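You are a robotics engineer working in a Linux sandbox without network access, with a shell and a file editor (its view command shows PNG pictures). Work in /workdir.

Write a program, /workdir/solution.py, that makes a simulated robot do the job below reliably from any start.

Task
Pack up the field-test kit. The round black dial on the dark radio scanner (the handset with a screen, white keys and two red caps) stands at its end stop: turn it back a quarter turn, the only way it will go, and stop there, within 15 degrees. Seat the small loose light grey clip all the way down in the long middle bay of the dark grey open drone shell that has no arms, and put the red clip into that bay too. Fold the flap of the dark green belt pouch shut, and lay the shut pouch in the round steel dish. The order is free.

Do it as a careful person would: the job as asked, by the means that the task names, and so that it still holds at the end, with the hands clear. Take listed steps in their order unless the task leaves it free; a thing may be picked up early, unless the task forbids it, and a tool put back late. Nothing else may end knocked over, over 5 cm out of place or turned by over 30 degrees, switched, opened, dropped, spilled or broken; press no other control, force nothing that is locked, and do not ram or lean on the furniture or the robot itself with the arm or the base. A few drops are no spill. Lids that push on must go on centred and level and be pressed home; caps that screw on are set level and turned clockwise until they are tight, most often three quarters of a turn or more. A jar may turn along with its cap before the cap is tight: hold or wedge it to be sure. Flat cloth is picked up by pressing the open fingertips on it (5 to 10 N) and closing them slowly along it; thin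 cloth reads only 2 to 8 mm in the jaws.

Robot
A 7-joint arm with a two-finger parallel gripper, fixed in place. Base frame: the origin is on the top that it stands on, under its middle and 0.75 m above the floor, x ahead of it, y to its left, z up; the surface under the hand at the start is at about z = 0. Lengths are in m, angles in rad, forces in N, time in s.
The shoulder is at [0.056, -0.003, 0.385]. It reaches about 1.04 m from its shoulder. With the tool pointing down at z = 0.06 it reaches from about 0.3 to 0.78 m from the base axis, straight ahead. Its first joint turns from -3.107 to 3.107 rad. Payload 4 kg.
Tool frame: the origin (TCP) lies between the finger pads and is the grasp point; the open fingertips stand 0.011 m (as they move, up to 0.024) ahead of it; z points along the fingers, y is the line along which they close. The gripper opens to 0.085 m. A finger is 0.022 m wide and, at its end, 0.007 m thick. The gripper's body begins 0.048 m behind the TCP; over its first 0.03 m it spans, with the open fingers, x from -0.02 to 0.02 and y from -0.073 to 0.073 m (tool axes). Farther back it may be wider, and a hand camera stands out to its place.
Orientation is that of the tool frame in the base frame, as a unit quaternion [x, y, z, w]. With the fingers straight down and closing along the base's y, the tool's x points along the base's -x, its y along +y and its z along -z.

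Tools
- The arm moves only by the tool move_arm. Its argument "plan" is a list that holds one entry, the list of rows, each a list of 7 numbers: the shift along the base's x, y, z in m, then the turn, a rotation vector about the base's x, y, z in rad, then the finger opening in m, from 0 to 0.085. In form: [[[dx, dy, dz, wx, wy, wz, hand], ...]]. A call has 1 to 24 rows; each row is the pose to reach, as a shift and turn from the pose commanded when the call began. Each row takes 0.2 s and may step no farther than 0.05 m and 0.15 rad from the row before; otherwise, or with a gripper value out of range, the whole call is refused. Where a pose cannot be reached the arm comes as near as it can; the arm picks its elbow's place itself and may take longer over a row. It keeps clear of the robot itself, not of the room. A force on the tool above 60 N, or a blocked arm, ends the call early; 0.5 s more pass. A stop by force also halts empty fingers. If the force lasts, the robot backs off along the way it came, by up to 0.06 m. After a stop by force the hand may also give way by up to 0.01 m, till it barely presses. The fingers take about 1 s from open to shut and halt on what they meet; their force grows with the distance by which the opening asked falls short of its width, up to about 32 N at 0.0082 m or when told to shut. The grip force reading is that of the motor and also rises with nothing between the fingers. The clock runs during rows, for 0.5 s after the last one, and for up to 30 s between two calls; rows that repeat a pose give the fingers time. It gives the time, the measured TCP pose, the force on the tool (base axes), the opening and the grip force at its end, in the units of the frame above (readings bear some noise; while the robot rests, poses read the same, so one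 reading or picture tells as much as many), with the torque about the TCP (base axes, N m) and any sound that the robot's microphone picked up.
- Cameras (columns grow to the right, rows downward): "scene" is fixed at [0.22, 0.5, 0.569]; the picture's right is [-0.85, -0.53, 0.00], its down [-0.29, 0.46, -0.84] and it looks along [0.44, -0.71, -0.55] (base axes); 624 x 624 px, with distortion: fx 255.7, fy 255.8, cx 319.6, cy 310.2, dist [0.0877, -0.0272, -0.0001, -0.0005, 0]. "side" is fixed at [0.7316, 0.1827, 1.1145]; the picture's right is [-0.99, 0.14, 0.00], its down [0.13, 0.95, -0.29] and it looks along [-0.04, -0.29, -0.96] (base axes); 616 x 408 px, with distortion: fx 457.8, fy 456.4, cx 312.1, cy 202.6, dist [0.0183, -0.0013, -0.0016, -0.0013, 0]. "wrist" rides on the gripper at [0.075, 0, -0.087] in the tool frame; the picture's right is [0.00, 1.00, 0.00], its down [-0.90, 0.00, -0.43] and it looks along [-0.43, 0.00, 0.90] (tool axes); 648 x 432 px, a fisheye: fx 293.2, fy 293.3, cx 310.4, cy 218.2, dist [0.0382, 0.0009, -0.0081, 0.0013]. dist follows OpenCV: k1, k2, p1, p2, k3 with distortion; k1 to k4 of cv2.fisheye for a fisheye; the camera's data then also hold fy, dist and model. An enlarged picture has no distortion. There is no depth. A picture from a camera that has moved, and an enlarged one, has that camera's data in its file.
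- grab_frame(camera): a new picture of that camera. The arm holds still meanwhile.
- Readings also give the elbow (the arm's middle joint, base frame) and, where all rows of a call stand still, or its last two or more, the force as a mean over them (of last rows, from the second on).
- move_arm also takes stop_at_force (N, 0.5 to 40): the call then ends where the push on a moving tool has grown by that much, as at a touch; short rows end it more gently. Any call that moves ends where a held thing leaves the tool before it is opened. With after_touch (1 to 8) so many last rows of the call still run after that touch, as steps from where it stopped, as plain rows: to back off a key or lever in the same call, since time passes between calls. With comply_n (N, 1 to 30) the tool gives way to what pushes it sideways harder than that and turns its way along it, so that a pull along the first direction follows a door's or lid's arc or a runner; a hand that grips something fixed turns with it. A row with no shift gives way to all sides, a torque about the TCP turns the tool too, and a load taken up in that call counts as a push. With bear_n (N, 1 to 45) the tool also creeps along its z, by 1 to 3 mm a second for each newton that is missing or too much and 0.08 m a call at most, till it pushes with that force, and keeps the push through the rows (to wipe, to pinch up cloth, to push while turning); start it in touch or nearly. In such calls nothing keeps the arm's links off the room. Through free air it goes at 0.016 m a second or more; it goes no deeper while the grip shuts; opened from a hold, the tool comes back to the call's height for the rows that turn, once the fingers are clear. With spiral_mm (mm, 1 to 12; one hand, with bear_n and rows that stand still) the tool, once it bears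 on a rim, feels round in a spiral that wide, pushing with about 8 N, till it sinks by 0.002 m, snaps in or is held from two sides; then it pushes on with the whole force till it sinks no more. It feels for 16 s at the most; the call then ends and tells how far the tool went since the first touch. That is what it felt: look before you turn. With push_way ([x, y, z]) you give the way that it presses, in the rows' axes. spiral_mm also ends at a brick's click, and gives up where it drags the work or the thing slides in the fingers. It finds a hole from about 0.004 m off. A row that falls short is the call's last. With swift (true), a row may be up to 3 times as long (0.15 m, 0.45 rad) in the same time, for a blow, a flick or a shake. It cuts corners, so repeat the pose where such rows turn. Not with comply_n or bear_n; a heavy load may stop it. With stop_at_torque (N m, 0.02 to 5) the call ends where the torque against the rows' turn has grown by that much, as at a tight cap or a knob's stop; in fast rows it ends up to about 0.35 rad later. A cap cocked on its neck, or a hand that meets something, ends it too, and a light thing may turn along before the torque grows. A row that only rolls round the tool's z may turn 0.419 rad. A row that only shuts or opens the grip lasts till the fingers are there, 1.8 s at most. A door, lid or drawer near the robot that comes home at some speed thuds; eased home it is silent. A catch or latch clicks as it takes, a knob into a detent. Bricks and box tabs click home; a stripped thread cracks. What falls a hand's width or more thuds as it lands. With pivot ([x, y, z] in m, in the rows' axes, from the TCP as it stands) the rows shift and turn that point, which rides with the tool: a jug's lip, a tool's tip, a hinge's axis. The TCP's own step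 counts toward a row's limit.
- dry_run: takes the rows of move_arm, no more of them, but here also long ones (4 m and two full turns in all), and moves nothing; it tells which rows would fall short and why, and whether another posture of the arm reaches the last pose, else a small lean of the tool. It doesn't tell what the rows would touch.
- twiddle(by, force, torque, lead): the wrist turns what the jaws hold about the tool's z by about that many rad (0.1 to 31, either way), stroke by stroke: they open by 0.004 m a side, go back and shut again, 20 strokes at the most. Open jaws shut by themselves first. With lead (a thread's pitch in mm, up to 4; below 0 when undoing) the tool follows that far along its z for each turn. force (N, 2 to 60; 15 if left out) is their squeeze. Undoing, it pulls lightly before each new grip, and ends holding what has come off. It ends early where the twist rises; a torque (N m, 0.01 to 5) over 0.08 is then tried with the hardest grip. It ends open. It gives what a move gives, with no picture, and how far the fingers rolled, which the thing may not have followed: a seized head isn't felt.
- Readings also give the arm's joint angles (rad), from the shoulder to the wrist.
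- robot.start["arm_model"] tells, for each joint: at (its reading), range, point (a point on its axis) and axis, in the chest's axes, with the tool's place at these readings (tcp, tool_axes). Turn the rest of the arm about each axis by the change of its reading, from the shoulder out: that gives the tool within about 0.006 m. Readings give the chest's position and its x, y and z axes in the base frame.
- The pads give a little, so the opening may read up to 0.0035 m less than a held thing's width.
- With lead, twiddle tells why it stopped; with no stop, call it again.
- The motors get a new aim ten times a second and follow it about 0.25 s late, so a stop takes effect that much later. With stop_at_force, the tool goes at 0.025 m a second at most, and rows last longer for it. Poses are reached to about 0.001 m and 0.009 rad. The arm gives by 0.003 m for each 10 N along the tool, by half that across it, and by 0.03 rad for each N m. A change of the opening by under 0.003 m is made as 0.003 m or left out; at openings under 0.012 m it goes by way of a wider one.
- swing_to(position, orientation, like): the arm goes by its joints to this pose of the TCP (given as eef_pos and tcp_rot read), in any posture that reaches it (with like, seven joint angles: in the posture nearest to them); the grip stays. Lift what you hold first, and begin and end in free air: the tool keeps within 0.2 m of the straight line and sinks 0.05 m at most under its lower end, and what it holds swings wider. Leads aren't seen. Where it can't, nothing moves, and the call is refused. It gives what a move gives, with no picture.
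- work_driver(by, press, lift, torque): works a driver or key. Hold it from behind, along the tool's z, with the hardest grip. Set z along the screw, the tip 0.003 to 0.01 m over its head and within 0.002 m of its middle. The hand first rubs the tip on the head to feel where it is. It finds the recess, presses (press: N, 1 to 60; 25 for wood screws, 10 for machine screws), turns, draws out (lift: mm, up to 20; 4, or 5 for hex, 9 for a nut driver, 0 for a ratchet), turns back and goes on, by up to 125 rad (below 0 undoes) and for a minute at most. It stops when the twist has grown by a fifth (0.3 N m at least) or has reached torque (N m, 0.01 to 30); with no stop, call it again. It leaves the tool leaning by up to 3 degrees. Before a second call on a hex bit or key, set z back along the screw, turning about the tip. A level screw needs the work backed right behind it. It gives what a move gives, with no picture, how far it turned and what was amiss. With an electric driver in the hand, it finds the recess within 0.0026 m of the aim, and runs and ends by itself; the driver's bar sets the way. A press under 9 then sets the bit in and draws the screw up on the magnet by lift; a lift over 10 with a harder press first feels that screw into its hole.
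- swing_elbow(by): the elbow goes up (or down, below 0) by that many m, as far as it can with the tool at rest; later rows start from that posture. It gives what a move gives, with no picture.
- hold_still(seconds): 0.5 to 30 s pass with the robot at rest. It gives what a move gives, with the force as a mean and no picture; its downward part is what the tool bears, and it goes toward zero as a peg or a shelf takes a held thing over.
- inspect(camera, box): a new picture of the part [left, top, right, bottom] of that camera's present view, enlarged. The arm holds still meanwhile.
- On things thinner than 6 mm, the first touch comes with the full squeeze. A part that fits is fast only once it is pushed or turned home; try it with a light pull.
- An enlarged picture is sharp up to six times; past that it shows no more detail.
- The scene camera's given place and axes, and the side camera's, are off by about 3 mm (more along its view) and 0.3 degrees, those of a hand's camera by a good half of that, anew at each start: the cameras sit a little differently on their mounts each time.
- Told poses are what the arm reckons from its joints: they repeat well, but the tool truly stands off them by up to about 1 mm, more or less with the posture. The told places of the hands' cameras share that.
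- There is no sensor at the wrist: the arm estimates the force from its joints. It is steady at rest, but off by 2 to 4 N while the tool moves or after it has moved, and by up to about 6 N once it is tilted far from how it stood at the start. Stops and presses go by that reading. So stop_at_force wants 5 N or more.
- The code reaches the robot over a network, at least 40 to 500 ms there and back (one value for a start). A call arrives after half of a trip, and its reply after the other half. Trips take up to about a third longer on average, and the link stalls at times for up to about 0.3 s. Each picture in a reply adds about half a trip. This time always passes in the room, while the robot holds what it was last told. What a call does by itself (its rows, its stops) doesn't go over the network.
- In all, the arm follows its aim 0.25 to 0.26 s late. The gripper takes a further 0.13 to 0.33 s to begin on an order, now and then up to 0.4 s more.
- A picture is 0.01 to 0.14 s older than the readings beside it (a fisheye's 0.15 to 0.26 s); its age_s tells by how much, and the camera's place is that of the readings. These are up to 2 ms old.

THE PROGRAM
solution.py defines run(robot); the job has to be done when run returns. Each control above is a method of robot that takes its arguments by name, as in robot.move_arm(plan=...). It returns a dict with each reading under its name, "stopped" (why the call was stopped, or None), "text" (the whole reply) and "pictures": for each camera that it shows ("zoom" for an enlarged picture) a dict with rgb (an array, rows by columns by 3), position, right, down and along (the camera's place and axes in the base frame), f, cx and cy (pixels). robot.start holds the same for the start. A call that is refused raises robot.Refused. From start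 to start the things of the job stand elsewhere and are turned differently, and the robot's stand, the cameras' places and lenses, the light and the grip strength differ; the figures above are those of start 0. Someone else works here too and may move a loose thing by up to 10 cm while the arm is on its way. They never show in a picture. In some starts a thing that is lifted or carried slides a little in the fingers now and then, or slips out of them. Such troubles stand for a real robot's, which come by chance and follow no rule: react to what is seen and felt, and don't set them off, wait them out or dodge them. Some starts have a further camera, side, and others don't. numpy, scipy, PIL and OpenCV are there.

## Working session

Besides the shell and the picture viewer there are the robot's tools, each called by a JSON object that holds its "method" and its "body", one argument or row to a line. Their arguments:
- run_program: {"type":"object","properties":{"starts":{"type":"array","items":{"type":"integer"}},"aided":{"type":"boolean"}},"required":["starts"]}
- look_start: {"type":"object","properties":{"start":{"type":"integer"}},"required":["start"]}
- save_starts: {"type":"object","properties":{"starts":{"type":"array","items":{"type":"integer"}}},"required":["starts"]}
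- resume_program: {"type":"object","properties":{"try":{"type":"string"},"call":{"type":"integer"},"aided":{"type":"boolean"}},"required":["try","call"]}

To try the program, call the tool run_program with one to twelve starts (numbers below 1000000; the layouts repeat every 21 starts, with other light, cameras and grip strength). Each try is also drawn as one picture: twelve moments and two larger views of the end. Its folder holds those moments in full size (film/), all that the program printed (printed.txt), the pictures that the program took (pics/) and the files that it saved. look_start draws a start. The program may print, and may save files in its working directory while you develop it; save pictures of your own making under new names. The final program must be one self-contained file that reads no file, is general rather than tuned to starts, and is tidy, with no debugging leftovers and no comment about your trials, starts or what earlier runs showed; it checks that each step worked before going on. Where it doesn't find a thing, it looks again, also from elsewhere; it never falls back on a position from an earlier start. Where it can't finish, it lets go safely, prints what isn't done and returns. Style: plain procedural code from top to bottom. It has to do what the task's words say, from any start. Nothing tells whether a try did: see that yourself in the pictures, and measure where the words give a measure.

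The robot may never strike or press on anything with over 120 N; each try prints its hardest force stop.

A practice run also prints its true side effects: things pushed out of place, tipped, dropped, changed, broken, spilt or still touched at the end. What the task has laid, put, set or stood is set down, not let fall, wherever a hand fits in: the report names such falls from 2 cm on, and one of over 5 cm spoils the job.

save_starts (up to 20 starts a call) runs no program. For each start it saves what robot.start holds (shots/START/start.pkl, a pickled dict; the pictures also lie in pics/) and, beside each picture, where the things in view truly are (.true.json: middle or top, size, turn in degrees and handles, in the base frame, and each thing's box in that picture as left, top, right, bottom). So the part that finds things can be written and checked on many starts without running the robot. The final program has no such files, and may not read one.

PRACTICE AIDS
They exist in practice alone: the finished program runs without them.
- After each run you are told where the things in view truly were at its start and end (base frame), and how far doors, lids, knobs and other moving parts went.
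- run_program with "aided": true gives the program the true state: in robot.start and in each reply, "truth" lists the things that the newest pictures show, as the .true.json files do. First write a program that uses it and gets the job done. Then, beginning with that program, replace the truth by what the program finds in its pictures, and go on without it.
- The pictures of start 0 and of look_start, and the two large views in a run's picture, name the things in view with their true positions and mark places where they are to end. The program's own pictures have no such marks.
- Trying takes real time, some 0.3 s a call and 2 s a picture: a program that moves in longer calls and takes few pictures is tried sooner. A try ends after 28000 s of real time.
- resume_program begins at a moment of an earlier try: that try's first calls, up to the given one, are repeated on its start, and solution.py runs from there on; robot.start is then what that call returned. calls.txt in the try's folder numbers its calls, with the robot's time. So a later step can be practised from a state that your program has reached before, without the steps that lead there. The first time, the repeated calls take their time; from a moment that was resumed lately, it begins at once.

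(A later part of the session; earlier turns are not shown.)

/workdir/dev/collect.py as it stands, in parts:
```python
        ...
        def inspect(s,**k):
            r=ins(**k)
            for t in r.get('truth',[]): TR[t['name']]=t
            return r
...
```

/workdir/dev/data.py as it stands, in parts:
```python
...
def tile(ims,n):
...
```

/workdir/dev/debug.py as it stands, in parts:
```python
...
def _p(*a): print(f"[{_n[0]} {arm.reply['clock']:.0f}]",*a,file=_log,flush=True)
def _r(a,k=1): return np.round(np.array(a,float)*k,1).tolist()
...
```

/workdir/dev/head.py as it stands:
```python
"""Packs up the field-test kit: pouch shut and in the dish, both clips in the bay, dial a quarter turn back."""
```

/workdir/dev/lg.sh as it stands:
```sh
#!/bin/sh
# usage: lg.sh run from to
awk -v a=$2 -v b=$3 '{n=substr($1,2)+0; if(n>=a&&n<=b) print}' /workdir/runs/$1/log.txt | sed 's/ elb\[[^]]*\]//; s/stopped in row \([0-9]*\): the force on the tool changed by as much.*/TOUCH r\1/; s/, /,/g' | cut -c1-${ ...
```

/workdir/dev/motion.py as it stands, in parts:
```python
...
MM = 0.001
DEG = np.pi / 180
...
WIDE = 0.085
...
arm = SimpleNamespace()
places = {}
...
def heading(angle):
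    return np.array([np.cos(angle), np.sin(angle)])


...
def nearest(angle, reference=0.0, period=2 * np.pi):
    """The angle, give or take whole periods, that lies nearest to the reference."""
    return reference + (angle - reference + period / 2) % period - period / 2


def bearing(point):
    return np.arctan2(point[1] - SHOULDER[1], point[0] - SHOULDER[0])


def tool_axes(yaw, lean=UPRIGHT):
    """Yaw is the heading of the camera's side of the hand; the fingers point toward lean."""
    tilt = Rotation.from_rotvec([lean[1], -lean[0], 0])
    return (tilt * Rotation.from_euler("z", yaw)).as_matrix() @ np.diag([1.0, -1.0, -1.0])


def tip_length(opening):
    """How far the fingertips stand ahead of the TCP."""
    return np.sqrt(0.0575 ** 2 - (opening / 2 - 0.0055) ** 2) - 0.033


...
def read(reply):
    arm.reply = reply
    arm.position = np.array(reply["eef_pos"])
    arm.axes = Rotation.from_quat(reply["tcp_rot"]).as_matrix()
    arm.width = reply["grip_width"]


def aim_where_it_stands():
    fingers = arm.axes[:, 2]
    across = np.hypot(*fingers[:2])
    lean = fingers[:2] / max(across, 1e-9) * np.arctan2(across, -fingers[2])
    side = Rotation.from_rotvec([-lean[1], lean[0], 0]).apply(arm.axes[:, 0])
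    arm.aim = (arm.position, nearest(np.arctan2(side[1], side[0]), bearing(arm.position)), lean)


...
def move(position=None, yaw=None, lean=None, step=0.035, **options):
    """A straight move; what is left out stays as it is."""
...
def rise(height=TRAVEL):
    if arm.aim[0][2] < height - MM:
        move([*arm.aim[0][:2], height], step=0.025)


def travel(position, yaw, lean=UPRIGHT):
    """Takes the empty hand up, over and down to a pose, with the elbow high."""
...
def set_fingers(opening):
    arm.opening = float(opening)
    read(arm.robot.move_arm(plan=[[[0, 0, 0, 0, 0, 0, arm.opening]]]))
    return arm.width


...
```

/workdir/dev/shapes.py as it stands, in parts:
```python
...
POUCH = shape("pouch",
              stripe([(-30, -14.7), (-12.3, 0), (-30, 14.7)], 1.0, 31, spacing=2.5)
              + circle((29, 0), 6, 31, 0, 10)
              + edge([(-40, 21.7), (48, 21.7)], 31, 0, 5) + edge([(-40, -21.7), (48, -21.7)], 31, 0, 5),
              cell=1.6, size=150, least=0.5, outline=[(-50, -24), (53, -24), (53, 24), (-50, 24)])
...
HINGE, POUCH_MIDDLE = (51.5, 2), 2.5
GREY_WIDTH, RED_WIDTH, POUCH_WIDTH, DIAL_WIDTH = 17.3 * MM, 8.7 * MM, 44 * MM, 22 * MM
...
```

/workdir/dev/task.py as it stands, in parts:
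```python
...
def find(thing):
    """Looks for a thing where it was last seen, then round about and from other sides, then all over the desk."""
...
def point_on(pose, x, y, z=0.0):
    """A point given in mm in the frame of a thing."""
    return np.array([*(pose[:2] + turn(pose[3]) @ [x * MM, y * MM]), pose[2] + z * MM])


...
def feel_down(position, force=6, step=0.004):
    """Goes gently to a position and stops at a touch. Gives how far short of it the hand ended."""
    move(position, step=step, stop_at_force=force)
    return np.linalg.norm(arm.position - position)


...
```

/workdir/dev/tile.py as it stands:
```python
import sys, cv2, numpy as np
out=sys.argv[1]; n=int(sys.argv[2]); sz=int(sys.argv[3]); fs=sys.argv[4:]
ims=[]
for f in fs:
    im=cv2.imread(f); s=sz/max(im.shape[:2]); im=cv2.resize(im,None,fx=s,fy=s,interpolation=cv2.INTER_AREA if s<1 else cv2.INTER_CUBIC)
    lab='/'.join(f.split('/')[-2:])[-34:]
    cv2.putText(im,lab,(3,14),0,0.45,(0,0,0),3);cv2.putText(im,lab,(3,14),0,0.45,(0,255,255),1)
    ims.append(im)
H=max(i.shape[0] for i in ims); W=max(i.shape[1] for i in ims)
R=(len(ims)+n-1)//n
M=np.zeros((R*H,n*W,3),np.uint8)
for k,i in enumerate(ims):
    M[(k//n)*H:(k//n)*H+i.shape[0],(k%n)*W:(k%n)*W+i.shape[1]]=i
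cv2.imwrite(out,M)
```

```bash
cd /workdir && cat > dev/pc.py <<'E'
# usage: pc.py run ncols size callno... -> /tmp/a.png with the zoom picture taken in these calls (n-th zoom mapping through calls.txt)
import sys,glob,subprocess,re
run,n,sz=sys.argv[1:4]
calls=[l for l in open(f'/workdir/runs/{run}/calls.txt') if re.match(r'\s*\d+',l)]
ins=[int(re.match(r'\s*(\d+)',l).group(1)) for l in calls if 'inspect' in l]
fs=sorted(glob.glob(f'/workdir/runs/{run}/pics/*_zoom.png'))
m=dict(zip(ins,fs))
subprocess.run(['python3','/workdir/dev/tile.py','/tmp/a.png',n,sz]+[m[int(c)] for c in sys.argv[4:]])
E
head -5 runs/013_start3/calls.txt; python3 dev/pc.py 013_start3 3 480 37 41 47; dev/lg.sh 013_start7 36 56
```

```text
1 7.1 s swing_to
2 7.1 s inspect
3 7.2 s inspect
4 7.4 s inspect
5 7.5 s inspect
[36 115]  swing [895.2,-90.9,150.0] [-0.1,1.2,-0.0,0.9,0.0,0.5,-0.0] 
[37 119] spot dish 0.015 [0.85,0.27,0.27] ([958.8,-98.9,0.0],0.0) truth [960.0,-99.0,21.0] y-142.0 t0 
[38 122]  fingers 0.058 58.3 0.1 [-1.9,-0.9,1.2]
[39 122]  swing [475.7,-128.5,149.8] [0.2,0.9,-0.0,1.8,-2.1,-1.1,0.4] 
[40 130]  follow True p[476.2,-128.9,101.7] J[0.3,1.1,0.0,1.8,-2.1,-1.0,0.3] w58.3 err [0.4,0.1,0.1] F [0.3,1.9,-0.1]  
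[41 130] spot pouch 0.015 [0.81,0.46,0.4] ([473.8,-163.4,0.0],83.7) truth [474.0,-163.0,16.0] y84.0 t0 
[42 132]  follow True p[477.5,-128.8,66.4] J[0.3,1.1,0.0,1.8,-2.1,-1.0,0.3] w58.3 err [-0.1,-0.1,-0.2] F [-0.2,3.4,1.0]  
[43 135]  follow True p[477.7,-128.6,36.6] J[0.3,1.2,0.0,1.7,-2.1,-1.0,0.2] w58.3 err [0.1,0.1,0.0] F [1.8,2.2,0.4]  
[44 137]  fingers 0 43.6 21.4 [0.3,3.5,3.1]
[45 140]  follow True p[477.4,-128.8,91.7] J[0.2,1.1,0.0,1.8,-2.1,-1.0,0.3] w43.6 err [-0.2,-0.1,0.1] F [2.1,1.9,-1.8]  
[46 145]  follow True p[926.9,-95.3,90.8] J[-0.2,1.3,-0.3,1.1,-0.8,-0.2,1.0] w43.6 err [0.3,0.1,-0.8] F [0.4,-0.5,0.5]  
[47 145] spot dish 0.12 [0.67,0.41,0.33] ([1042.0,-69.8,0.0],0.0) truth [1042.0,-71.0,21.0] y-145.0 t0 
[48 149]  follow False p[1009.0,-67.2,90.4] J[0.0,1.5,0.6,0.5,-1.0,0.3,0.5] w7.3 err [-0.6,0.3,-1.2] F [-1.8,-2.1,2.2] stopped in row 5: the held thing left the tool; the
[49 151]  fingers 0.056 55.7 0.1 [0.2,-2.0,1.3]
[50 153]  follow True p[989.0,-65.4,149.3] J[0.1,1.3,0.4,0.7,-1.0,0.3,0.7] w55.7 err [-0.1,0.4,-1.1] F [-1.2,-0.5,1.7]  
[51 154]  fingers 0.085 85.1 0.0 [-0.3,-1.5,0.6]
[52 154]  swing [898.0,-60.0,150.2] [-0.1,1.2,0.0,0.9,-0.0,0.5,0.0] 
[53 159] spot pouch 0.015 [0.25,0.22,0.24] None truth [1028.0,-79.0,44.0] y172.0 t17 
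[54 159] spot pouch 0.12 [0.51,0.46,0.49] ([1044.6,-83.4,0.0],179.6) truth [1028.0,-79.0,44.0] y172.0 t17 
[55 159]  swing [896.9,-70.3,149.7] [-0.1,1.2,0.0,0.9,-0.0,0.5,0.0] 
[56 162] spot pouch 0.015 [0.39,0.38,0.46] None truth [1028.0,-79.0,44.0] y172.0 t17 
[56 162] flap shut True 93.0
```

View /tmp/a.png

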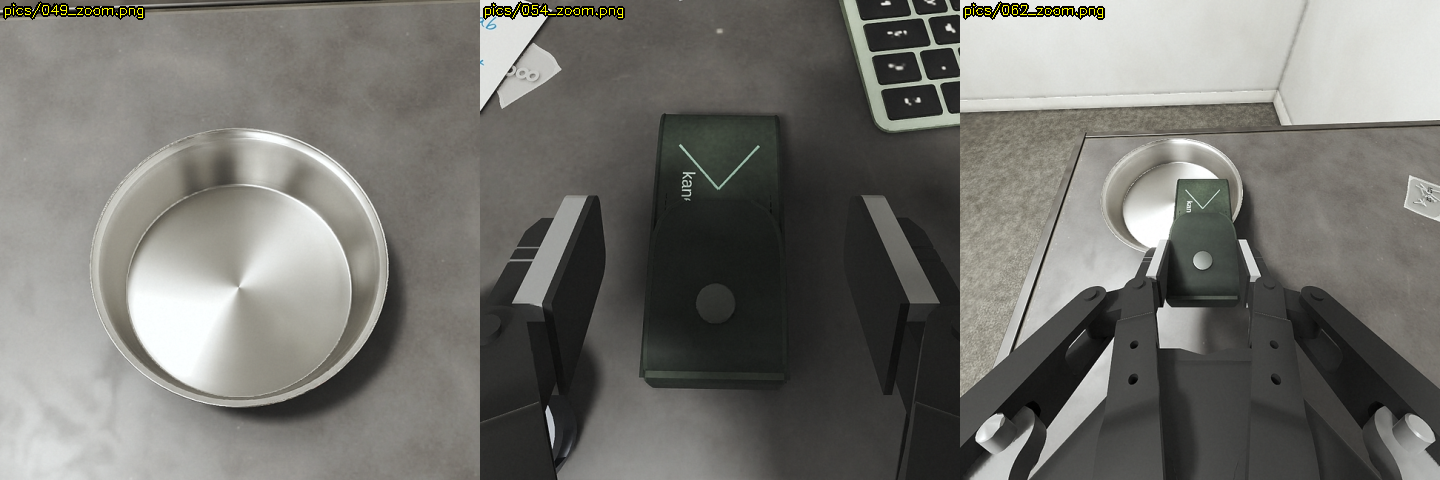

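```bash
cd /workdir && dev/lg.sh 013_start8 22 140 150 | grep -v "fingers 0.085" | sed 's/ J\[[^]]*\]//' | head -120
```

```text
[22 79]  swing [489.8,-190.0,150.2] [-0.4,0.7,0.0,1.8,-0.0,0.7,0.0] 
[23 86] spot pouch 0.015 [0.97,0.96,0.26,0.29] ([519.1,-200.7,0.0],-101.7) truth [520.0,-203.0,16.0] y-102.0 t0 
[23 86] flap shut False -0.0
[24 89]  fingers 0 0.0 19.9 [-0.3,0.0,0.8]
[25 89]  swing [496.5,-305.6,150.0] [-0.6,0.8,0.0,1.5,-0.0,0.8,2.0] 
[26 97]  follow True p[497.1,-305.8,109.0] w0.0 err [-0.1,0.2,0.3] F [0.5,-0.3,1.7]  
[27 97] spot pouch 0.015 [0.98,0.52,0.36] ([519.0,-201.5,0.0],-101.8) truth [520.0,-203.0,16.0] y-102.0 t0 
[28 99]  follow True p[497.0,-306.7,98.6] w0.0 err [-0.0,0.1,-0.1] F [1.0,-0.1,0.3]  
[29 102]  follow True p[496.9,-306.5,69.0] w0.0 err [-0.1,0.3,0.3] F [-0.3,-0.5,1.5]  
[30 106]  follow True p[515.2,-222.0,63.3] w0.0 err [0.3,-0.9,1.1] F [-0.9,-2.7,2.3]  
[31 106] TEXT ['heard: click']
[31 108]  follow False p[514.8,-219.9,59.4] w0.0 err [-0.1,1.2,5.2] F [-0.1,0.2,1.7] TOUCH r3
[32 110]  follow True p[514.6,-221.4,150.7] w0.0 err [-0.2,-1.5,0.7] F [0.9,0.6,1.3]  
[34 112]  swing [491.8,-189.3,150.0] [-0.4,0.7,0.0,1.8,-0.0,0.7,0.0] 
[35 119] spot pouch 0.015 [0.89,0.37,0.37] ([518.6,-200.9,0.0],-102.8) truth [520.0,-202.0,16.0] y-102.0 t0 
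[35 119] flap shut True 93.0
[36 119]  swing [896.9,73.6,149.9] [0.1,1.2,0.0,0.9,0.0,0.5,-0.0] 
[37 123] spot dish 0.015 [0.85,0.25,0.25] ([1028.7,83.6,0.0],0.0) truth [1030.0,83.0,21.0] y-4.0 t0 
[38 126]  fingers 0.058 58.5 0.0 [-0.6,-0.2,0.2]
[39 126]  swing [525.4,-172.1,150.0] [0.1,1.0,-0.0,1.6,-2.2,-1.2,0.6] 
[40 134]  follow True p[524.5,-172.0,101.0] w58.5 err [-0.8,-0.3,-0.6] F [-0.1,-0.4,-0.4]  
[41 134] spot pouch 0.015 [0.79,0.4,0.49] ([519.2,-200.8,0.0],-101.6) truth [520.0,-202.0,16.0] y-102.0 t0 
[42 137]  follow True p[525.2,-171.5,67.0] w58.5 err [-0.0,-0.0,0.4] F [0.0,-0.9,0.0]  
[43 139]  follow True p[525.0,-171.8,36.3] w58.5 err [-0.2,-0.3,-0.3] F [-0.3,0.6,-0.4]  
[44 142]  fingers 0 35.3 23.3 [-0.5,1.1,2.2]
[45 143]  fingers 0.058 58.8 0.1 [-0.3,1.0,-0.9]
[46 145]  follow True p[525.3,-171.5,149.8] w58.8 err [0.1,-0.0,-0.2] F [0.0,-0.1,-0.3]  
[48 147]  swing [491.9,-189.1,150.7] [-0.4,0.7,0.0,1.8,-0.0,0.7,0.0] 
[49 155] spot pouch 0.015 [0.88,0.37,0.31] ([518.0,-202.1,0.0],-102.5) truth [519.0,-204.0,16.0] y-102.0 t0 
[49 155] flap shut True 93.0
[50 155]  swing [897.3,72.8,150.1] [0.1,1.2,-0.0,0.9,0.0,0.5,-0.0] 
[51 159] spot dish 0.015 [0.87,0.21,0.21] ([1028.8,83.5,0.0],0.0) truth [1030.0,83.0,21.0] y-4.0 t0 
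[52 162]  fingers 0.058 58.5 0.0 [-0.3,0.6,-0.1]
[53 162]  swing [524.7,-172.5,150.1] [0.1,1.0,-0.0,1.6,-2.2,-1.2,0.6] 
[54 170]  follow True p[524.1,-173.3,101.8] w58.5 err [-0.3,-0.4,0.2] F [0.1,-0.8,-0.7]  
[55 170] spot pouch 0.015 [0.79,0.33,0.32] ([518.5,-202.1,0.0],-101.5) truth [519.0,-204.0,16.0] y-102.0 t0 
[56 173]  follow True p[524.6,-172.3,66.2] w58.5 err [0.1,0.5,-0.4] F [-0.2,-1.2,-0.2]  
[57 175]  follow True p[524.2,-173.0,36.4] w58.5 err [-0.3,-0.2,-0.2] F [-0.3,0.4,-0.3]  
[58 178]  fingers 0 35.3 23.7 [-0.2,-0.6,-0.3]
[59 180]  fingers 0.058 58.8 0.0 [-0.5,-0.4,-0.9]
[60 182]  follow True p[524.5,-173.2,149.7] w58.8 err [0.0,-0.4,-0.3] F [1.8,-1.6,0.1]  
[62 183]  swing [490.4,-190.4,150.0] [-0.4,0.7,0.0,1.8,-0.0,0.7,0.0] 
[63 191] spot pouch 0.015 [0.88,0.38,0.31] ([517.0,-204.1,0.0],-102.5) truth [518.0,-206.0,16.0] y-102.0 t0 
[63 191] flap shut True 93.0
[64 191]  swing [897.0,72.6,149.6] [0.1,1.2,-0.0,0.9,0.0,0.5,-0.0] 
[65 195] spot dish 0.015 [0.88,0.23,0.23] ([1028.8,83.5,0.0],0.0) truth [1030.0,83.0,21.0] y-4.0 t0 
[66 198]  fingers 0.058 58.5 0.0 [0.6,1.6,1.1]
[67 198]  swing [522.9,-175.2,150.2] [0.1,1.0,-0.0,1.6,-2.2,-1.2,0.5] 
[68 207]  follow True p[523.6,-174.7,101.1] w58.5 err [0.1,0.2,-0.5] F [-0.4,-0.8,0.6]  
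[69 207] spot pouch 0.015 [0.77,0.41,0.43] ([517.7,-204.2,0.0],-101.4) truth [518.0,-206.0,16.0] y-102.0 t0 
[70 209]  follow True p[523.3,-174.8,66.5] w58.5 err [-0.3,0.1,-0.1] F [0.1,0.6,0.2]  
[71 212]  follow True p[523.9,-175.0,36.6] w58.5 err [0.3,-0.1,0.0] F [1.0,-0.2,0.0]  
[72 214]  fingers 0 35.3 23.5 [0.5,-0.1,3.2]
[73 216]  fingers 0.058 58.8 0.0 [0.9,-0.4,-0.1]
[74 218]  follow True p[523.0,-174.8,150.1] w58.5 err [-0.6,0.1,0.1] F [-0.8,0.0,-0.9]  
[76 220]  swing [490.4,-191.9,149.9] [-0.4,0.7,0.0,1.8,0.0,0.7,-0.0] 
[77 227] spot pouch 0.015 [0.89,0.42,0.33] ([516.4,-205.4,0.0],-102.3) truth [517.0,-207.0,16.0] y-101.0 t0 
[77 227] flap shut True 93.0
[78 227]  swing [896.7,72.5,149.8] [0.1,1.2,-0.0,0.9,0.0,0.5,-0.0] 
[79 231] spot dish 0.015 [0.87,0.24,0.24] ([1028.7,83.6,0.0],0.0) truth [1030.0,83.0,21.0] y-4.0 t0 
[80 234]  fingers 0.058 58.5 0.1 [0.4,0.4,1.2]
[81 234]  swing [522.9,-176.0,150.5] [0.1,1.0,-0.0,1.6,-2.2,-1.2,0.6] 
[82 243]  follow True p[522.8,-176.2,101.7] w58.5 err [0.0,-0.1,0.1] F [-0.9,-1.5,-0.1]  
[83 243] spot pouch 0.015 [0.77,0.37,0.29] ([516.8,-205.3,0.0],-101.2) truth [517.0,-207.0,16.0] y-101.0 t0 
[84 245]  follow True p[522.6,-175.7,66.0] w58.5 err [0.0,0.3,-0.6] F [-1.0,-1.6,0.3]  
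[85 248]  follow True p[522.9,-176.2,36.5] w58.5 err [0.3,-0.2,-0.1] F [-0.3,-1.8,0.5]  
[86 250]  fingers 0 35.6 22.9 [0.2,-0.7,0.0]
[87 252]  fingers 0.058 57.7 0.0 [0.1,-0.1,-0.8]
[88 254]  follow True p[522.0,-175.7,149.4] w57.7 err [-0.6,0.3,-0.6] F [-0.4,0.1,0.5]  
[90 256]  swing [476.8,37.5,149.8] [0.1,0.6,-0.0,1.9,-0.0,0.6,0.0] 
[91 263] spot grey clip 0.015 [0.95,0.63,0.3] ([508.7,40.3,0.0],-172.4) truth [510.0,39.0,10.0] y-125.0 t0 
[92 263]  swing [508.3,40.2,149.7] [0.1,0.7,-0.0,1.8,0.0,0.6,0.0] 
[93 267]  follow True p[509.0,40.1,84.1] w85.1 err [0.3,-0.2,-0.3] F [-0.7,-1.4,0.1]  
[94 267] spot grey clip 0.015 [0.92,0.61,0.47] ([508.6,40.0,0.0],-172.5) truth [510.0,39.0,10.0] y-125.0 t0 
[95 269]  fingers 0.026 26.0 0.0 [-0.6,-1.1,-0.1]
[96 270]  follow True p[509.0,40.2,62.6] w26.0 err [0.4,0.2,0.2] F [-0.6,0.0,1.5]  
[97 273]  follow True p[508.3,40.0,33.8] w26.0 err [-0.3,0.0,-0.6] F [0.5,-0.9,0.7]  
[98 275]  fingers 0 17.1 25.0 [0.5,-0.9,0.9]
[99 277]  follow True p[508.3,39.8,79.4] w17.1 err [-0.3,-0.2,-0.0] F [-0.3,0.1,-0.7]  
[100 281]  follow True p[637.2,-72.1,80.5] w17.1 err [0.4,0.0,0.4] F [-0.9,-0.5,0.2]  
[101 281] spot drone shell 0.015 [0.65,0.32,0.32] ([647.0,-60.5,0.0],-130.6) truth [647.0,-63.0,2.0] y-131.0 t 
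[102 283]  follow True p[637.3,-71.5,75.1] w17.1 err [0.5,0.1,-0.0] F [0.0,0.6,0.9]  
[103 287]  follow True p[636.6,-71.0,37.3] w17.1 err [-0.2,0.6,2.5] F [-2.7,-1.2,4.3]  
[104 289]  fingers 0.0205 20.4 0.1 [-1.2,-1.6,0.4]
[105 292]  follow True p[646.7,-59.6,71.9] w19.9 err [0.1,0.7,-0.0] F [-0.5,-1.1,-0.1]  
[106 294]  follow True p[646.1,-60.2,150.2] w19.9 err [-0.5,0.1,0.2] F [0.0,0.3,0.2]  
[108 296]  swing [598.7,-77.8,150.4] [-0.1,0.8,0.0,1.5,-0.0,0.8,0.0] 
[109 303] spot grey clip 0.015 [0.96,0.64,0.46] ([625.7,-80.4,2.7],-40.5) truth [627.0,-80.0,12.0] y7.0 t0 
[110 303]  swing [466.0,-11.6,150.1] [-0.0,0.6,-0.0,2.0,0.0,0.5,-0.0] 
[111 306] spot red clip 0.015 [0.9,0.9,0.24] ([498.0,-12.7,0.0],11.1) truth [500.0,-12.0,11.0] y-18.0 t0 
[112 306]  swing [511.8,-7.1,149.7] [-0.0,0.7,-0.0,1.8,0.0,0.6,0.2] 
[113 310]  follow True p[511.6,-7.3,88.3] w85.1 err [-0.2,0.1,-0.2] F [-0.2,0.3,0.0]  
[114 310] spot red clip 0.015 [0.87,0.35,0.39] ([497.8,-13.0,0.0],11.2) truth [500.0,-12.0,11.0] y-18.0 t0 
[115 313]  fingers 0.02 19.9 0.1 [-0.1,0.4,-0.4]
[116 314]  follow True p[511.3,-7.4,66.5] w19.9 err [-0.3,0.4,0.0] F [1.4,0.0,1.3]  
[117 317]  follow False p[512.0,-8.3,44.5] w19.9 err [0.4,-0.5,6.0] F [-0.2,0.5,-0.2] TOUCH r8
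[118 318]  fingers 0.02 19.9 0.0 [-0.2,0.9,-0.2]
[119 320]  follow True p[511.5,-7.7,150.4] w19.9 err [-0.5,0.6,0.4] F [-0.4,0.8,0.9]  
[121 322]  swing [468.1,-11.9,150.2] [-0.0,0.6,0.0,2.0,-0.0,0.5,0.0] 
[122 324] spot red clip 0.015 [0.29,0.38,0.27] None truth [479.0,-16.0,11.0] y-83.0 t90 
[123 324] spot red clip 0.12 [0.6,0.6,0.49] ([599.4,-88.6,0.0],-54.1) truth [479.0,-16.0,11.0] y-83.0 t90 
[124 324]  swing [570.4,-84.2,149.5] [-0.2,0.8,0.0,1.6,-0.0,0.8,0.0] 
[125 328] spot red clip 0.015 [0.22,0.36,0.26] None truth [479.0,-16.0,11.0] y-83.0 t90 
[126 328]  swing [610.1,-98.7,149.4] [-0.2,0.9,0.0,1.4,-0.0,0.9,-0.7] 
[127 334]  follow True p[609.9,-98.7,88.6] w85.1 err [-0.1,0.1,0.1] F [0.0,0.0,-0.6]  
[128 334] spot red clip 0.015 [0.37,0.26,0.32] None truth [479.0,-16.0,11.0] y-83.0 t90 
[129 336]  follow True p[609.9,-98.4,149.8] w85.1 err [-0.1,0.4,-0.2] F [-0.5,0.0,-1.1]  
[131 337]  swing [570.2,-83.8,150.0] [-0.2,0.8,-0.0,1.6,0.0,0.8,-0.0] 
[132 340] spot red clip 0.015 [0.2,0.36,0.28] None truth [479.0,-16.0,11.0] y-83.0 t90 
[133 340] spot red clip 0.12 [0.53,0.6,0.51] ([625.3,-115.1,0.0],136.7) truth [479.0,-16.0,11.0] y-83.0 t90 
[134 340]  swing [595.9,-108.8,149.8] [-0.2,0.8,0.0,1.5,-0.0,0.8,0.0] 
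[135 344] spot red clip 0.015 [0.3,0.29,0.32] None truth [479.0,-16.0,11.0] y-83.0 t90 
[136 344]  swing [612.6,-106.6,150.0] [-0.2,0.9,0.0,1.4,-0.0,0.9,-0.5] 
[137 349]  follow True p[613.1,-106.8,88.3] w85.1 err [0.0,0.2,-0.2] F [1.1,0.0,0.8]  
[138 349] spot red clip 0.015 [0.42,0.33,0.31] None truth [479.0,-16.0,11.0] y-83.0 t90 
[139 351]  follow True p[613.1,-106.8,150.4] w85.1 err [0.0,0.2,0.4] F [0.7,0.5,0.3]  
```

```bash
cd /workdir && for s in 2 3 5 7; do grep -n "spot red" runs/013_start$s/log.txt | sed -n '2,5p' | cut -c1-170; grep -A6 "spot drone shell" runs/013_start$s/log.txt | grep -B3 -A1 "fingers 0.013" | sed 's/ elb\[[^]]*\]//' | cut -c1-170; done
```

```text
73:[78 177] spot red clip 0.015 [0.89, 0.52, 0.23] ([525.4, -0.7, 0.0], 136.6) truth [524.0, -1.0, 11.0] y108.0 t0 
76:[81 181] spot red clip 0.015 [0.85, 0.29, 0.18] ([526.1, -0.6, 0.0], 136.5) truth [524.0, -1.0, 11.0] y108.0 t0 
91:[96 206] spot red clip 0.015 [0.47, 0.35, 0.35] None truth [645.0, -65.0, 14.0] y142.0 t90 
92:[97 206] spot red clip 0.12 [0.6, 0.44, 0.46] ([639.3, -76.3, 0.0], 49.3) truth [645.0, -65.0, 14.0] y142.0 t90 
[88 193] spot drone shell 0.015 [0.73, 0.37, 0.37] ([648.9, -61.0, 0.0], -131.1) truth [647.0, -63.0, 2.0] y-131.0 t 
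[89 195]  follow True p[640.6, -73.3, 78.3] J[-0.3, 1.1, -0.4, 1.3, 0.5, 0.9, 0.7] w9.0 err [-0.0, -0.5, -0.2] F [-0.8, 1.2, 0.6]  
[90 197]  follow False p[640.9, -73.3, 59.4] J[-0.3, 1.1, -0.4, 1.3, 0.5, 0.8, 0.6] w9.0 err [0.3, -0.5, 5.4] F [-1.4, -0.1, 1.5] stopped in row 9: the force on the tool 
[91 198]  fingers 0.013 12.9 0.0 [-1.4, -0.1, 0.6]
[92 200]  follow True p[640.5, -72.8, 89.9] J[-0.3, 1.1, -0.4, 1.3, 0.5, 0.9, 0.7] w12.9 err [-0.4, 0.5, 0.5] F [0.9, -0.4, 0.0]  
74:[78 182] spot red clip 0.015 [0.92, 0.18, 0.2] ([529.6, -18.3, 0.0], 91.1) truth [530.0, -18.0, 11.0] y62.0 t0 
77:[81 188] spot red clip 0.015 [0.88, 0.34, 0.17] ([530.5, -18.7, 0.0], 91.0) truth [530.0, -18.0, 11.0] y62.0 t0 
92:[96 212] spot red clip 0.015 [0.43, 0.36, 0.24] None truth [649.0, -59.0, 14.0] y129.0 t90 
93:[97 212] spot red clip 0.12 [0.5, 0.49, 0.58] ([623.9, -115.5, 0.0], 138.5) truth [649.0, -59.0, 14.0] y129.0 t90 
[88 200] spot drone shell 0.015 [0.58, 0.31, 0.31] ([646.6, -59.8, 0.0], -130.7) truth [647.0, -63.0, 2.0] y-131.0 t 
[89 201]  follow True p[638.5, -71.3, 78.7] J[-0.4, 1.1, -0.6, 1.3, 0.7, 0.9, 0.5] w8.8 err [0.0, 0.3, 0.2] F [0.5, -1.2, -0.1]  
[90 204]  follow False p[639.2, -71.1, 59.4] J[-0.4, 1.1, -0.6, 1.3, 0.7, 0.9, 0.5] w8.8 err [0.7, 0.5, 5.4] F [-0.5, -2.2, 2.4] stopped in row 9: the force on the tool c
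[91 205]  fingers 0.013 12.8 0.0 [-0.2, -2.2, 0.7]
[92 206]  follow True p[638.8, -71.3, 89.4] J[-0.4, 1.1, -0.6, 1.3, 0.7, 0.9, 0.5] w12.8 err [-0.4, -0.2, -0.0] F [0.3, -0.9, 0.9]  
73:[77 174] spot red clip 0.015 [0.88, 0.34, 0.26] ([524.5, -89.1, 0.0], 145.8) truth [525.0, -90.0, 11.0] y116.0 t0 
76:[80 178] spot red clip 0.015 [0.87, 0.35, 0.86] ([524.7, -89.3, 0.0], 145.7) truth [525.0, -90.0, 11.0] y116.0 t0 
91:[95 201] spot red clip 0.015 [0.29, 0.29, 0.36] None truth [648.0, -64.0, 18.0] y140.0 t90 
92:[96 201] spot red clip 0.12 [0.55, 0.61, 0.46] ([626.6, -112.7, 0.0], 136.9) truth [648.0, -64.0, 18.0] y140.0 t90 
[87 189] spot drone shell 0.015 [0.73, 0.36, 0.36] ([647.9, -61.4, 0.0], -130.9) truth [647.0, -63.0, 2.0] y-131.0 t 
[88 190]  follow True p[640.3, -73.5, 77.8] J[-0.3, 1.1, -0.4, 1.3, 0.4, 0.9, 0.7] w8.9 err [0.6, -0.4, -0.7] F [-0.6, -0.5, 1.9]  
[89 192]  follow False p[640.9, -73.3, 69.8] J[-0.3, 1.1, -0.4, 1.3, 0.4, 0.8, 0.7] w8.9 err [1.2, -0.2, 15.8] F [-1.3, -0.4, 0.8] stopped in row 6: the force on the tool
[90 194]  fingers 0.013 12.4 0.0 [-0.5, 0.0, -0.1]
[91 195]  follow True p[640.2, -73.1, 100.3] J[-0.3, 1.0, -0.4, 1.3, 0.4, 0.9, 0.7] w12.4 err [-0.7, 0.2, 0.5] F [-0.6, 0.8, 0.3]  
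74:[78 212] spot red clip 0.015 [0.88, 0.34, 0.27] ([459.3, 116.6, 0.0], 58.3) truth [460.0, 118.0, 11.0] y29.0 t0 
77:[81 217] spot red clip 0.015 [0.86, 0.38, 0.38] ([459.5, 116.5, 0.0], 58.3) truth [460.0, 118.0, 11.0] y29.0 t0 
92:[96 250] spot red clip 0.015 [0.45, 0.38, 0.39] None truth [601.0, -61.0, 14.0] y137.0 t90 
93:[97 250] spot red clip 0.12 [0.53, 0.53, 0.39] None truth [601.0, -61.0, 14.0] y137.0 t90 
[88 233] spot drone shell 0.015 [0.75, 0.32, 0.32] ([597.3, -61.1, 0.0], -130.8) truth [597.0, -63.0, 2.0] y-131.0 t 
[89 235]  follow True p[588.8, -72.7, 78.5] J[0.3, 1.1, 0.8, 1.6, -0.9, 0.9, -1.5] w8.8 err [-0.3, 0.1, 0.0] F [-0.1, 1.5, 2.1]  
[90 238]  follow False p[589.4, -72.4, 59.0] J[0.3, 1.1, 0.8, 1.6, -0.9, 0.9, -1.5] w8.8 err [0.3, 0.4, 5.0] F [-0.4, 0.4, 0.4] stopped in row 9: the force on the tool ch
[91 240]  fingers 0.013 12.8 0.1 [-0.6, 0.4, -0.6]
[92 241]  follow True p[589.0, -72.7, 88.8] J[0.3, 1.0, 0.8, 1.6, -0.9, 0.9, -1.5] w12.8 err [-0.4, -0.3, -0.2] F [0.6, 2.2, -0.5]  
```

```bash
cd /workdir && python3 dev/pc.py 013_start8 3 500 9 35 41 && cp /tmp/a.png /tmp/b.png && python3 dev/pc.py 013_start10 3 500 9 23 27 && python3 dev/tile.py /tmp/c.png 1 1500 /tmp/b.png /tmp/a.png
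```

```text
(no output)
```

View /tmp/c.png

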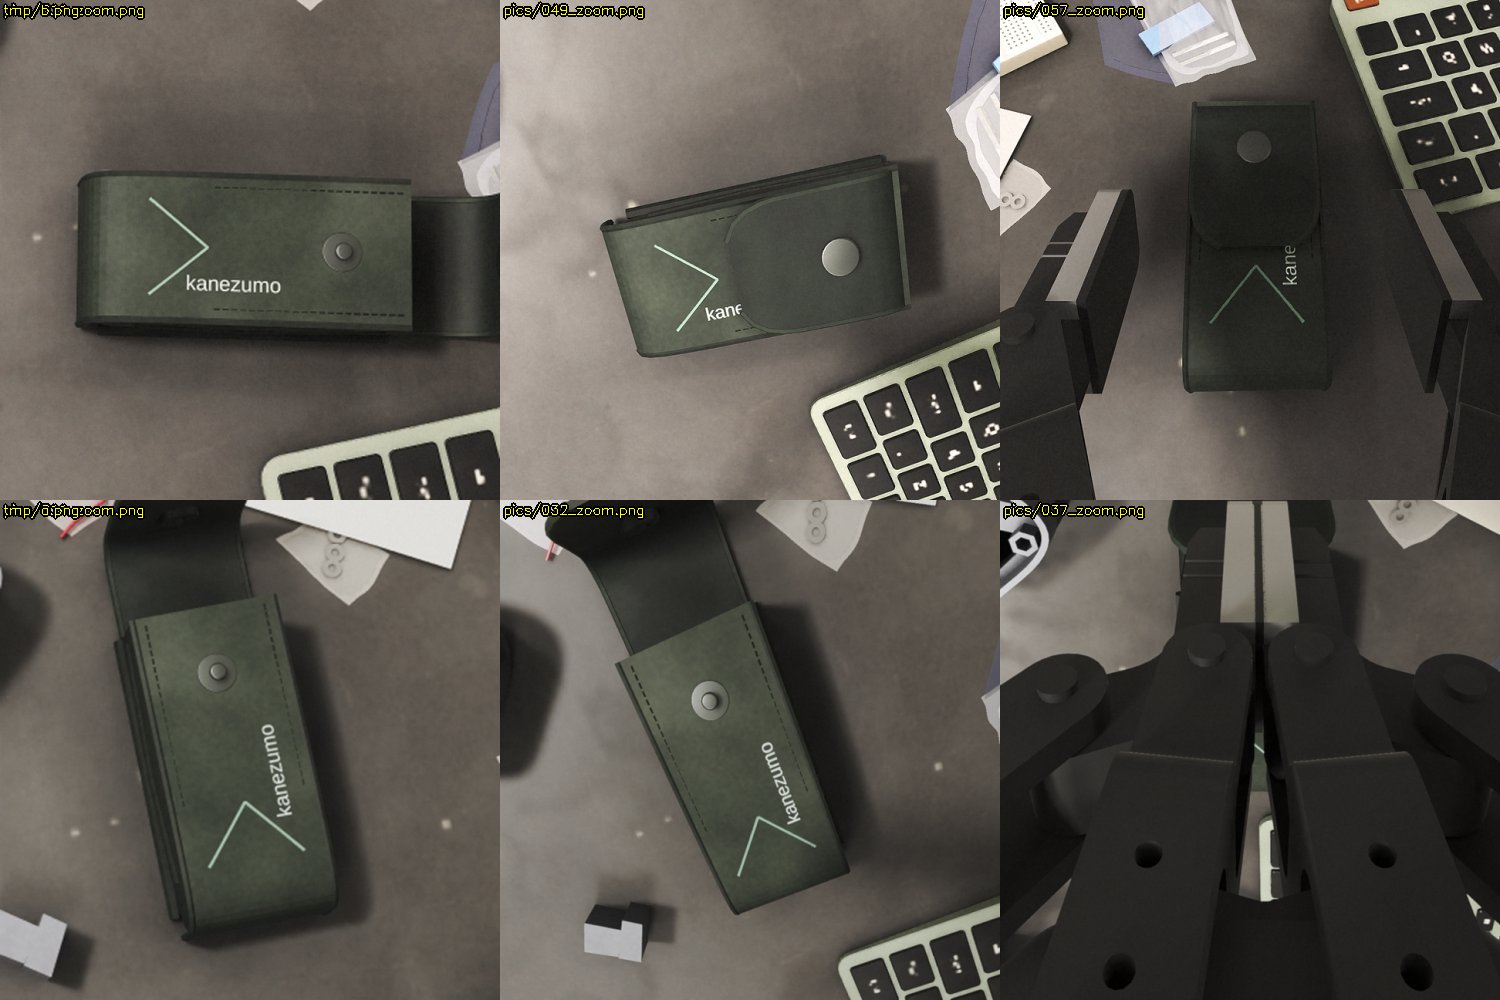

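```bash
cd /workdir && cat > build.sh <<'E'
#!/bin/sh
# ./build.sh [d|x]   d: with debug log; x: dev/exp.py replaces run()
cd /workdir/dev
cat head.py motion.py shapes.py match.py task.py > ../solution.py
[ "$1" = x ] && cat exp.py >> ../solution.py
[ -n "$1" ] && cat debug.py >> ../solution.py
python3 -c "compile(open('../solution.py').read(),'s','exec')"
E
cat > dev/exp0.py <<'E'

def setup(robot, mount=(0,0,0)):
    arm.robot, arm.opening, arm.mount_error, arm.dial_goal = robot, WIDE, np.array(mount)*MM, None
    r = robot.hold_still(seconds=0.5)
    r = {**r, 'pictures': robot.grab_frame(camera='wrist')['pictures']}
    type(robot).start = r
    read(r); aim_where_it_stands(); arm.opening = min(arm.width, WIDE)
def truth(name):
    arm.robot.inspect(camera='wrist', box=[110,20,510,420])
    t=_T[name]; _p('TRUTH', name, _r(t.get('centre',t.get('top')),1e3), 'y',t.get('yaw'), 't',t.get('tilt')); return t
E
cat dev/exp0.py > dev/exp.py; cat >> dev/exp.py <<'E'
def run(robot):
    setup(robot, MOUNT)
    places[POUCH.name] = np.array([0.474,-0.163,0,84*DEG])
    for along, depth, tilt in ((0,23,52),(8,23,52),(8,14,52),(16,14,52),(22,14,52),(0,14,52),(8,14,35)):
        pouch = find(POUCH)
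        direction = nearest(pouch[3], bearing(pouch), np.pi)
        lean = tilt*DEG*heading(direction)
        tips = point_on(pouch, POUCH_MIDDLE, 0, depth) + [*(along*MM*heading(direction)), 0]
        position = tips - tool_axes(direction, lean)[:,2]*tip_length(POUCH_WIDTH)
        _p('=====', along, depth, tilt)
        set_fingers(0.058)
        travel(position+[0,0,0.04], direction, lean)
        feel_down(position, force=8)
        set_fingers(0)
        f0=robot.hold_still(seconds=0.5)['contact_force']
        move(position+[0,0,0.06], step=0.01)
        truth('nylon belt pouch')
        f1=robot.hold_still(seconds=6)['contact_force']; _p('F',f0,f1)
        truth('nylon belt pouch')
        move(position+[0,0,0.001], step=0.005)
        set_fingers(0.058); rise(); set_fingers(WIDE)
E
grep "free_mount" runs/013_start7/log.txt runs/013_start3/log.txt runs/013_start8/log.txt; grep -n "^3[4-6] " runs/013_start7/calls.txt
```

```text
runs/013_start7/log.txt:[21 78] fit {'free_mount': True} 0.97 [597.4, -61.2, 0.0] [0.1, 0.1, 1.5]
runs/013_start3/log.txt:[21 67] fit {'free_mount': True} 0.84 [647.0, -60.2, 0.0] [-1.1, -1.3, 1.1]
runs/013_start8/log.txt:[21 79] fit {'free_mount': True} 0.97 [647.0, -61.0, 0.0] [-0.4, -1.3, 2.2]
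34:34 114.7 s swing_to
35:35 115.1 s inspect
36:36 119.4 s swing_to
```

```bash
cd /workdir && sed -i 's/MOUNT/(0.1,0.1,1.5)/' dev/exp.py && sed -i "s/^def _p(\*a): print(f\"\[{_n\[0\]} {arm.reply\['clock'\]:.0f}\]\"/def _p(*a): print(f\"[{_n[0]} {getattr(arm,'reply',{'clock':0})['clock']:.0f}]\"/" dev/debug.py && ./build.sh x
```

```text
(no output)
```

{"method": "resume_program", "body": {
  "try": "013_start7",
  "call": 34,
  "aided": true
}}

```text
start 7: the program ran to its end; ended at 423 s after 115 calls; force stops 0; side effects: none; picture: runs/014_start7/film.png
truly, at the start (base frame, m): scanner tuning dial middle [0.797, -0.235, 0.034], turned to 180.0 degrees (shut 0.0, open 180.0); grey printed clip middle [0.504, -0.056, 0.01], turned -101.0 degrees; spare shell bay top [0.597, -0.063, 0.002], turned -131.0 degrees; red printed clip middle [0.46, 0.118, 0.011], turned 29.0 degrees; pouch flap middle [0.482, -0.087, 0.019], turned to -0.0 degrees (shut 93.0, open 0.0); nylon belt pouch middle [0.474, -0.163, 0.016], turned 84.0 degrees; steel parts dish middle [0.96, -0.099, 0.021], turned -142.0 degrees; plastic spatula middle [0.622, 0.072, 0.011], turned 1.0 degrees
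truly, at the end (base frame, m): scanner tuning dial middle [0.797, -0.235, 0.034], turned to 180.0 degrees (shut 0.0, open 180.0); grey printed clip middle [0.504, -0.056, 0.01], turned -101.0 degrees; spare shell bay top [0.597, -0.063, 0.002], turned -131.0 degrees; red printed clip middle [0.46, 0.118, 0.011], turned 29.0 degrees; pouch flap middle [0.469, -0.133, 0.027], turned to 93.0 degrees (shut 93.0, open 0.0); nylon belt pouch middle [0.469, -0.165, 0.016], turned 88.0 degrees; steel parts dish middle [0.96, -0.099, 0.021], turned -142.0 degrees; left control key middle [0.387, -0.21, 0.005], slid to -0.0 (shut 0.0, open 0.001); left shift key middle [0.39, -0.228, 0.006], slid to -0.0 (shut 0.0, open 0.001); caps lock key middle [0.386, -0.246, 0.007], slid to -0.0 (shut 0.0, open 0.001); function key middle [0.362, -0.211, 0.005], slid to -0.0 (shut 0.0, open 0.001); pipe key middle [0.369, -0.229, 0.006], slid to -0.0 (shut 0.0, open 0.001); tab key middle [0.389, -0.264, 0.008], slid to -0.0 (shut 0.0, open 0.001); shim bag middle [0.565, -0.244, 0.001], turned 180.0 degrees; spare drone shell middle [0.59, -0.072, 0.016], turned 180.0 degrees; letter z key middle [0.351, -0.23, 0.006], slid to -0.0 (shut 0.0, open 0.001)
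truly, parts that move: scanner tuning dial turns from 0 (shut) to 180 (open) degrees: 180 at the start, 180 to 180 on the way, 180 at the end; pouch flap turns from 93 (shut) to 0 (open) degrees: -0 at the start, -0 to 93 on the way, 93 at the end; left control key slides from 0 (shut) to 1 (open) mm: -0 at the start, -0 to -0 on the way, -0 at the end; left shift key slides from 0 (shut) to 1 (open) mm: -0 at the start, -0 to -0 on the way, -0 at the end; function key slides from 0 (shut) to 1 (open) mm: -0 at the start, -0 to -0 on the way, -0 at the end; pipe key slides from 0 (shut) to 1 (open) mm: -0 at the start, -0 to -0 on the way, -0 at the end; caps lock key slides from 0 (shut) to 1 (open) mm: -0 at the start, -0 to -0 on the way, -0 at the end; letter z key slides from 0 (shut) to 1 (open) mm: -0 at the start, -0 to -0 on the way, -0 at the end
```

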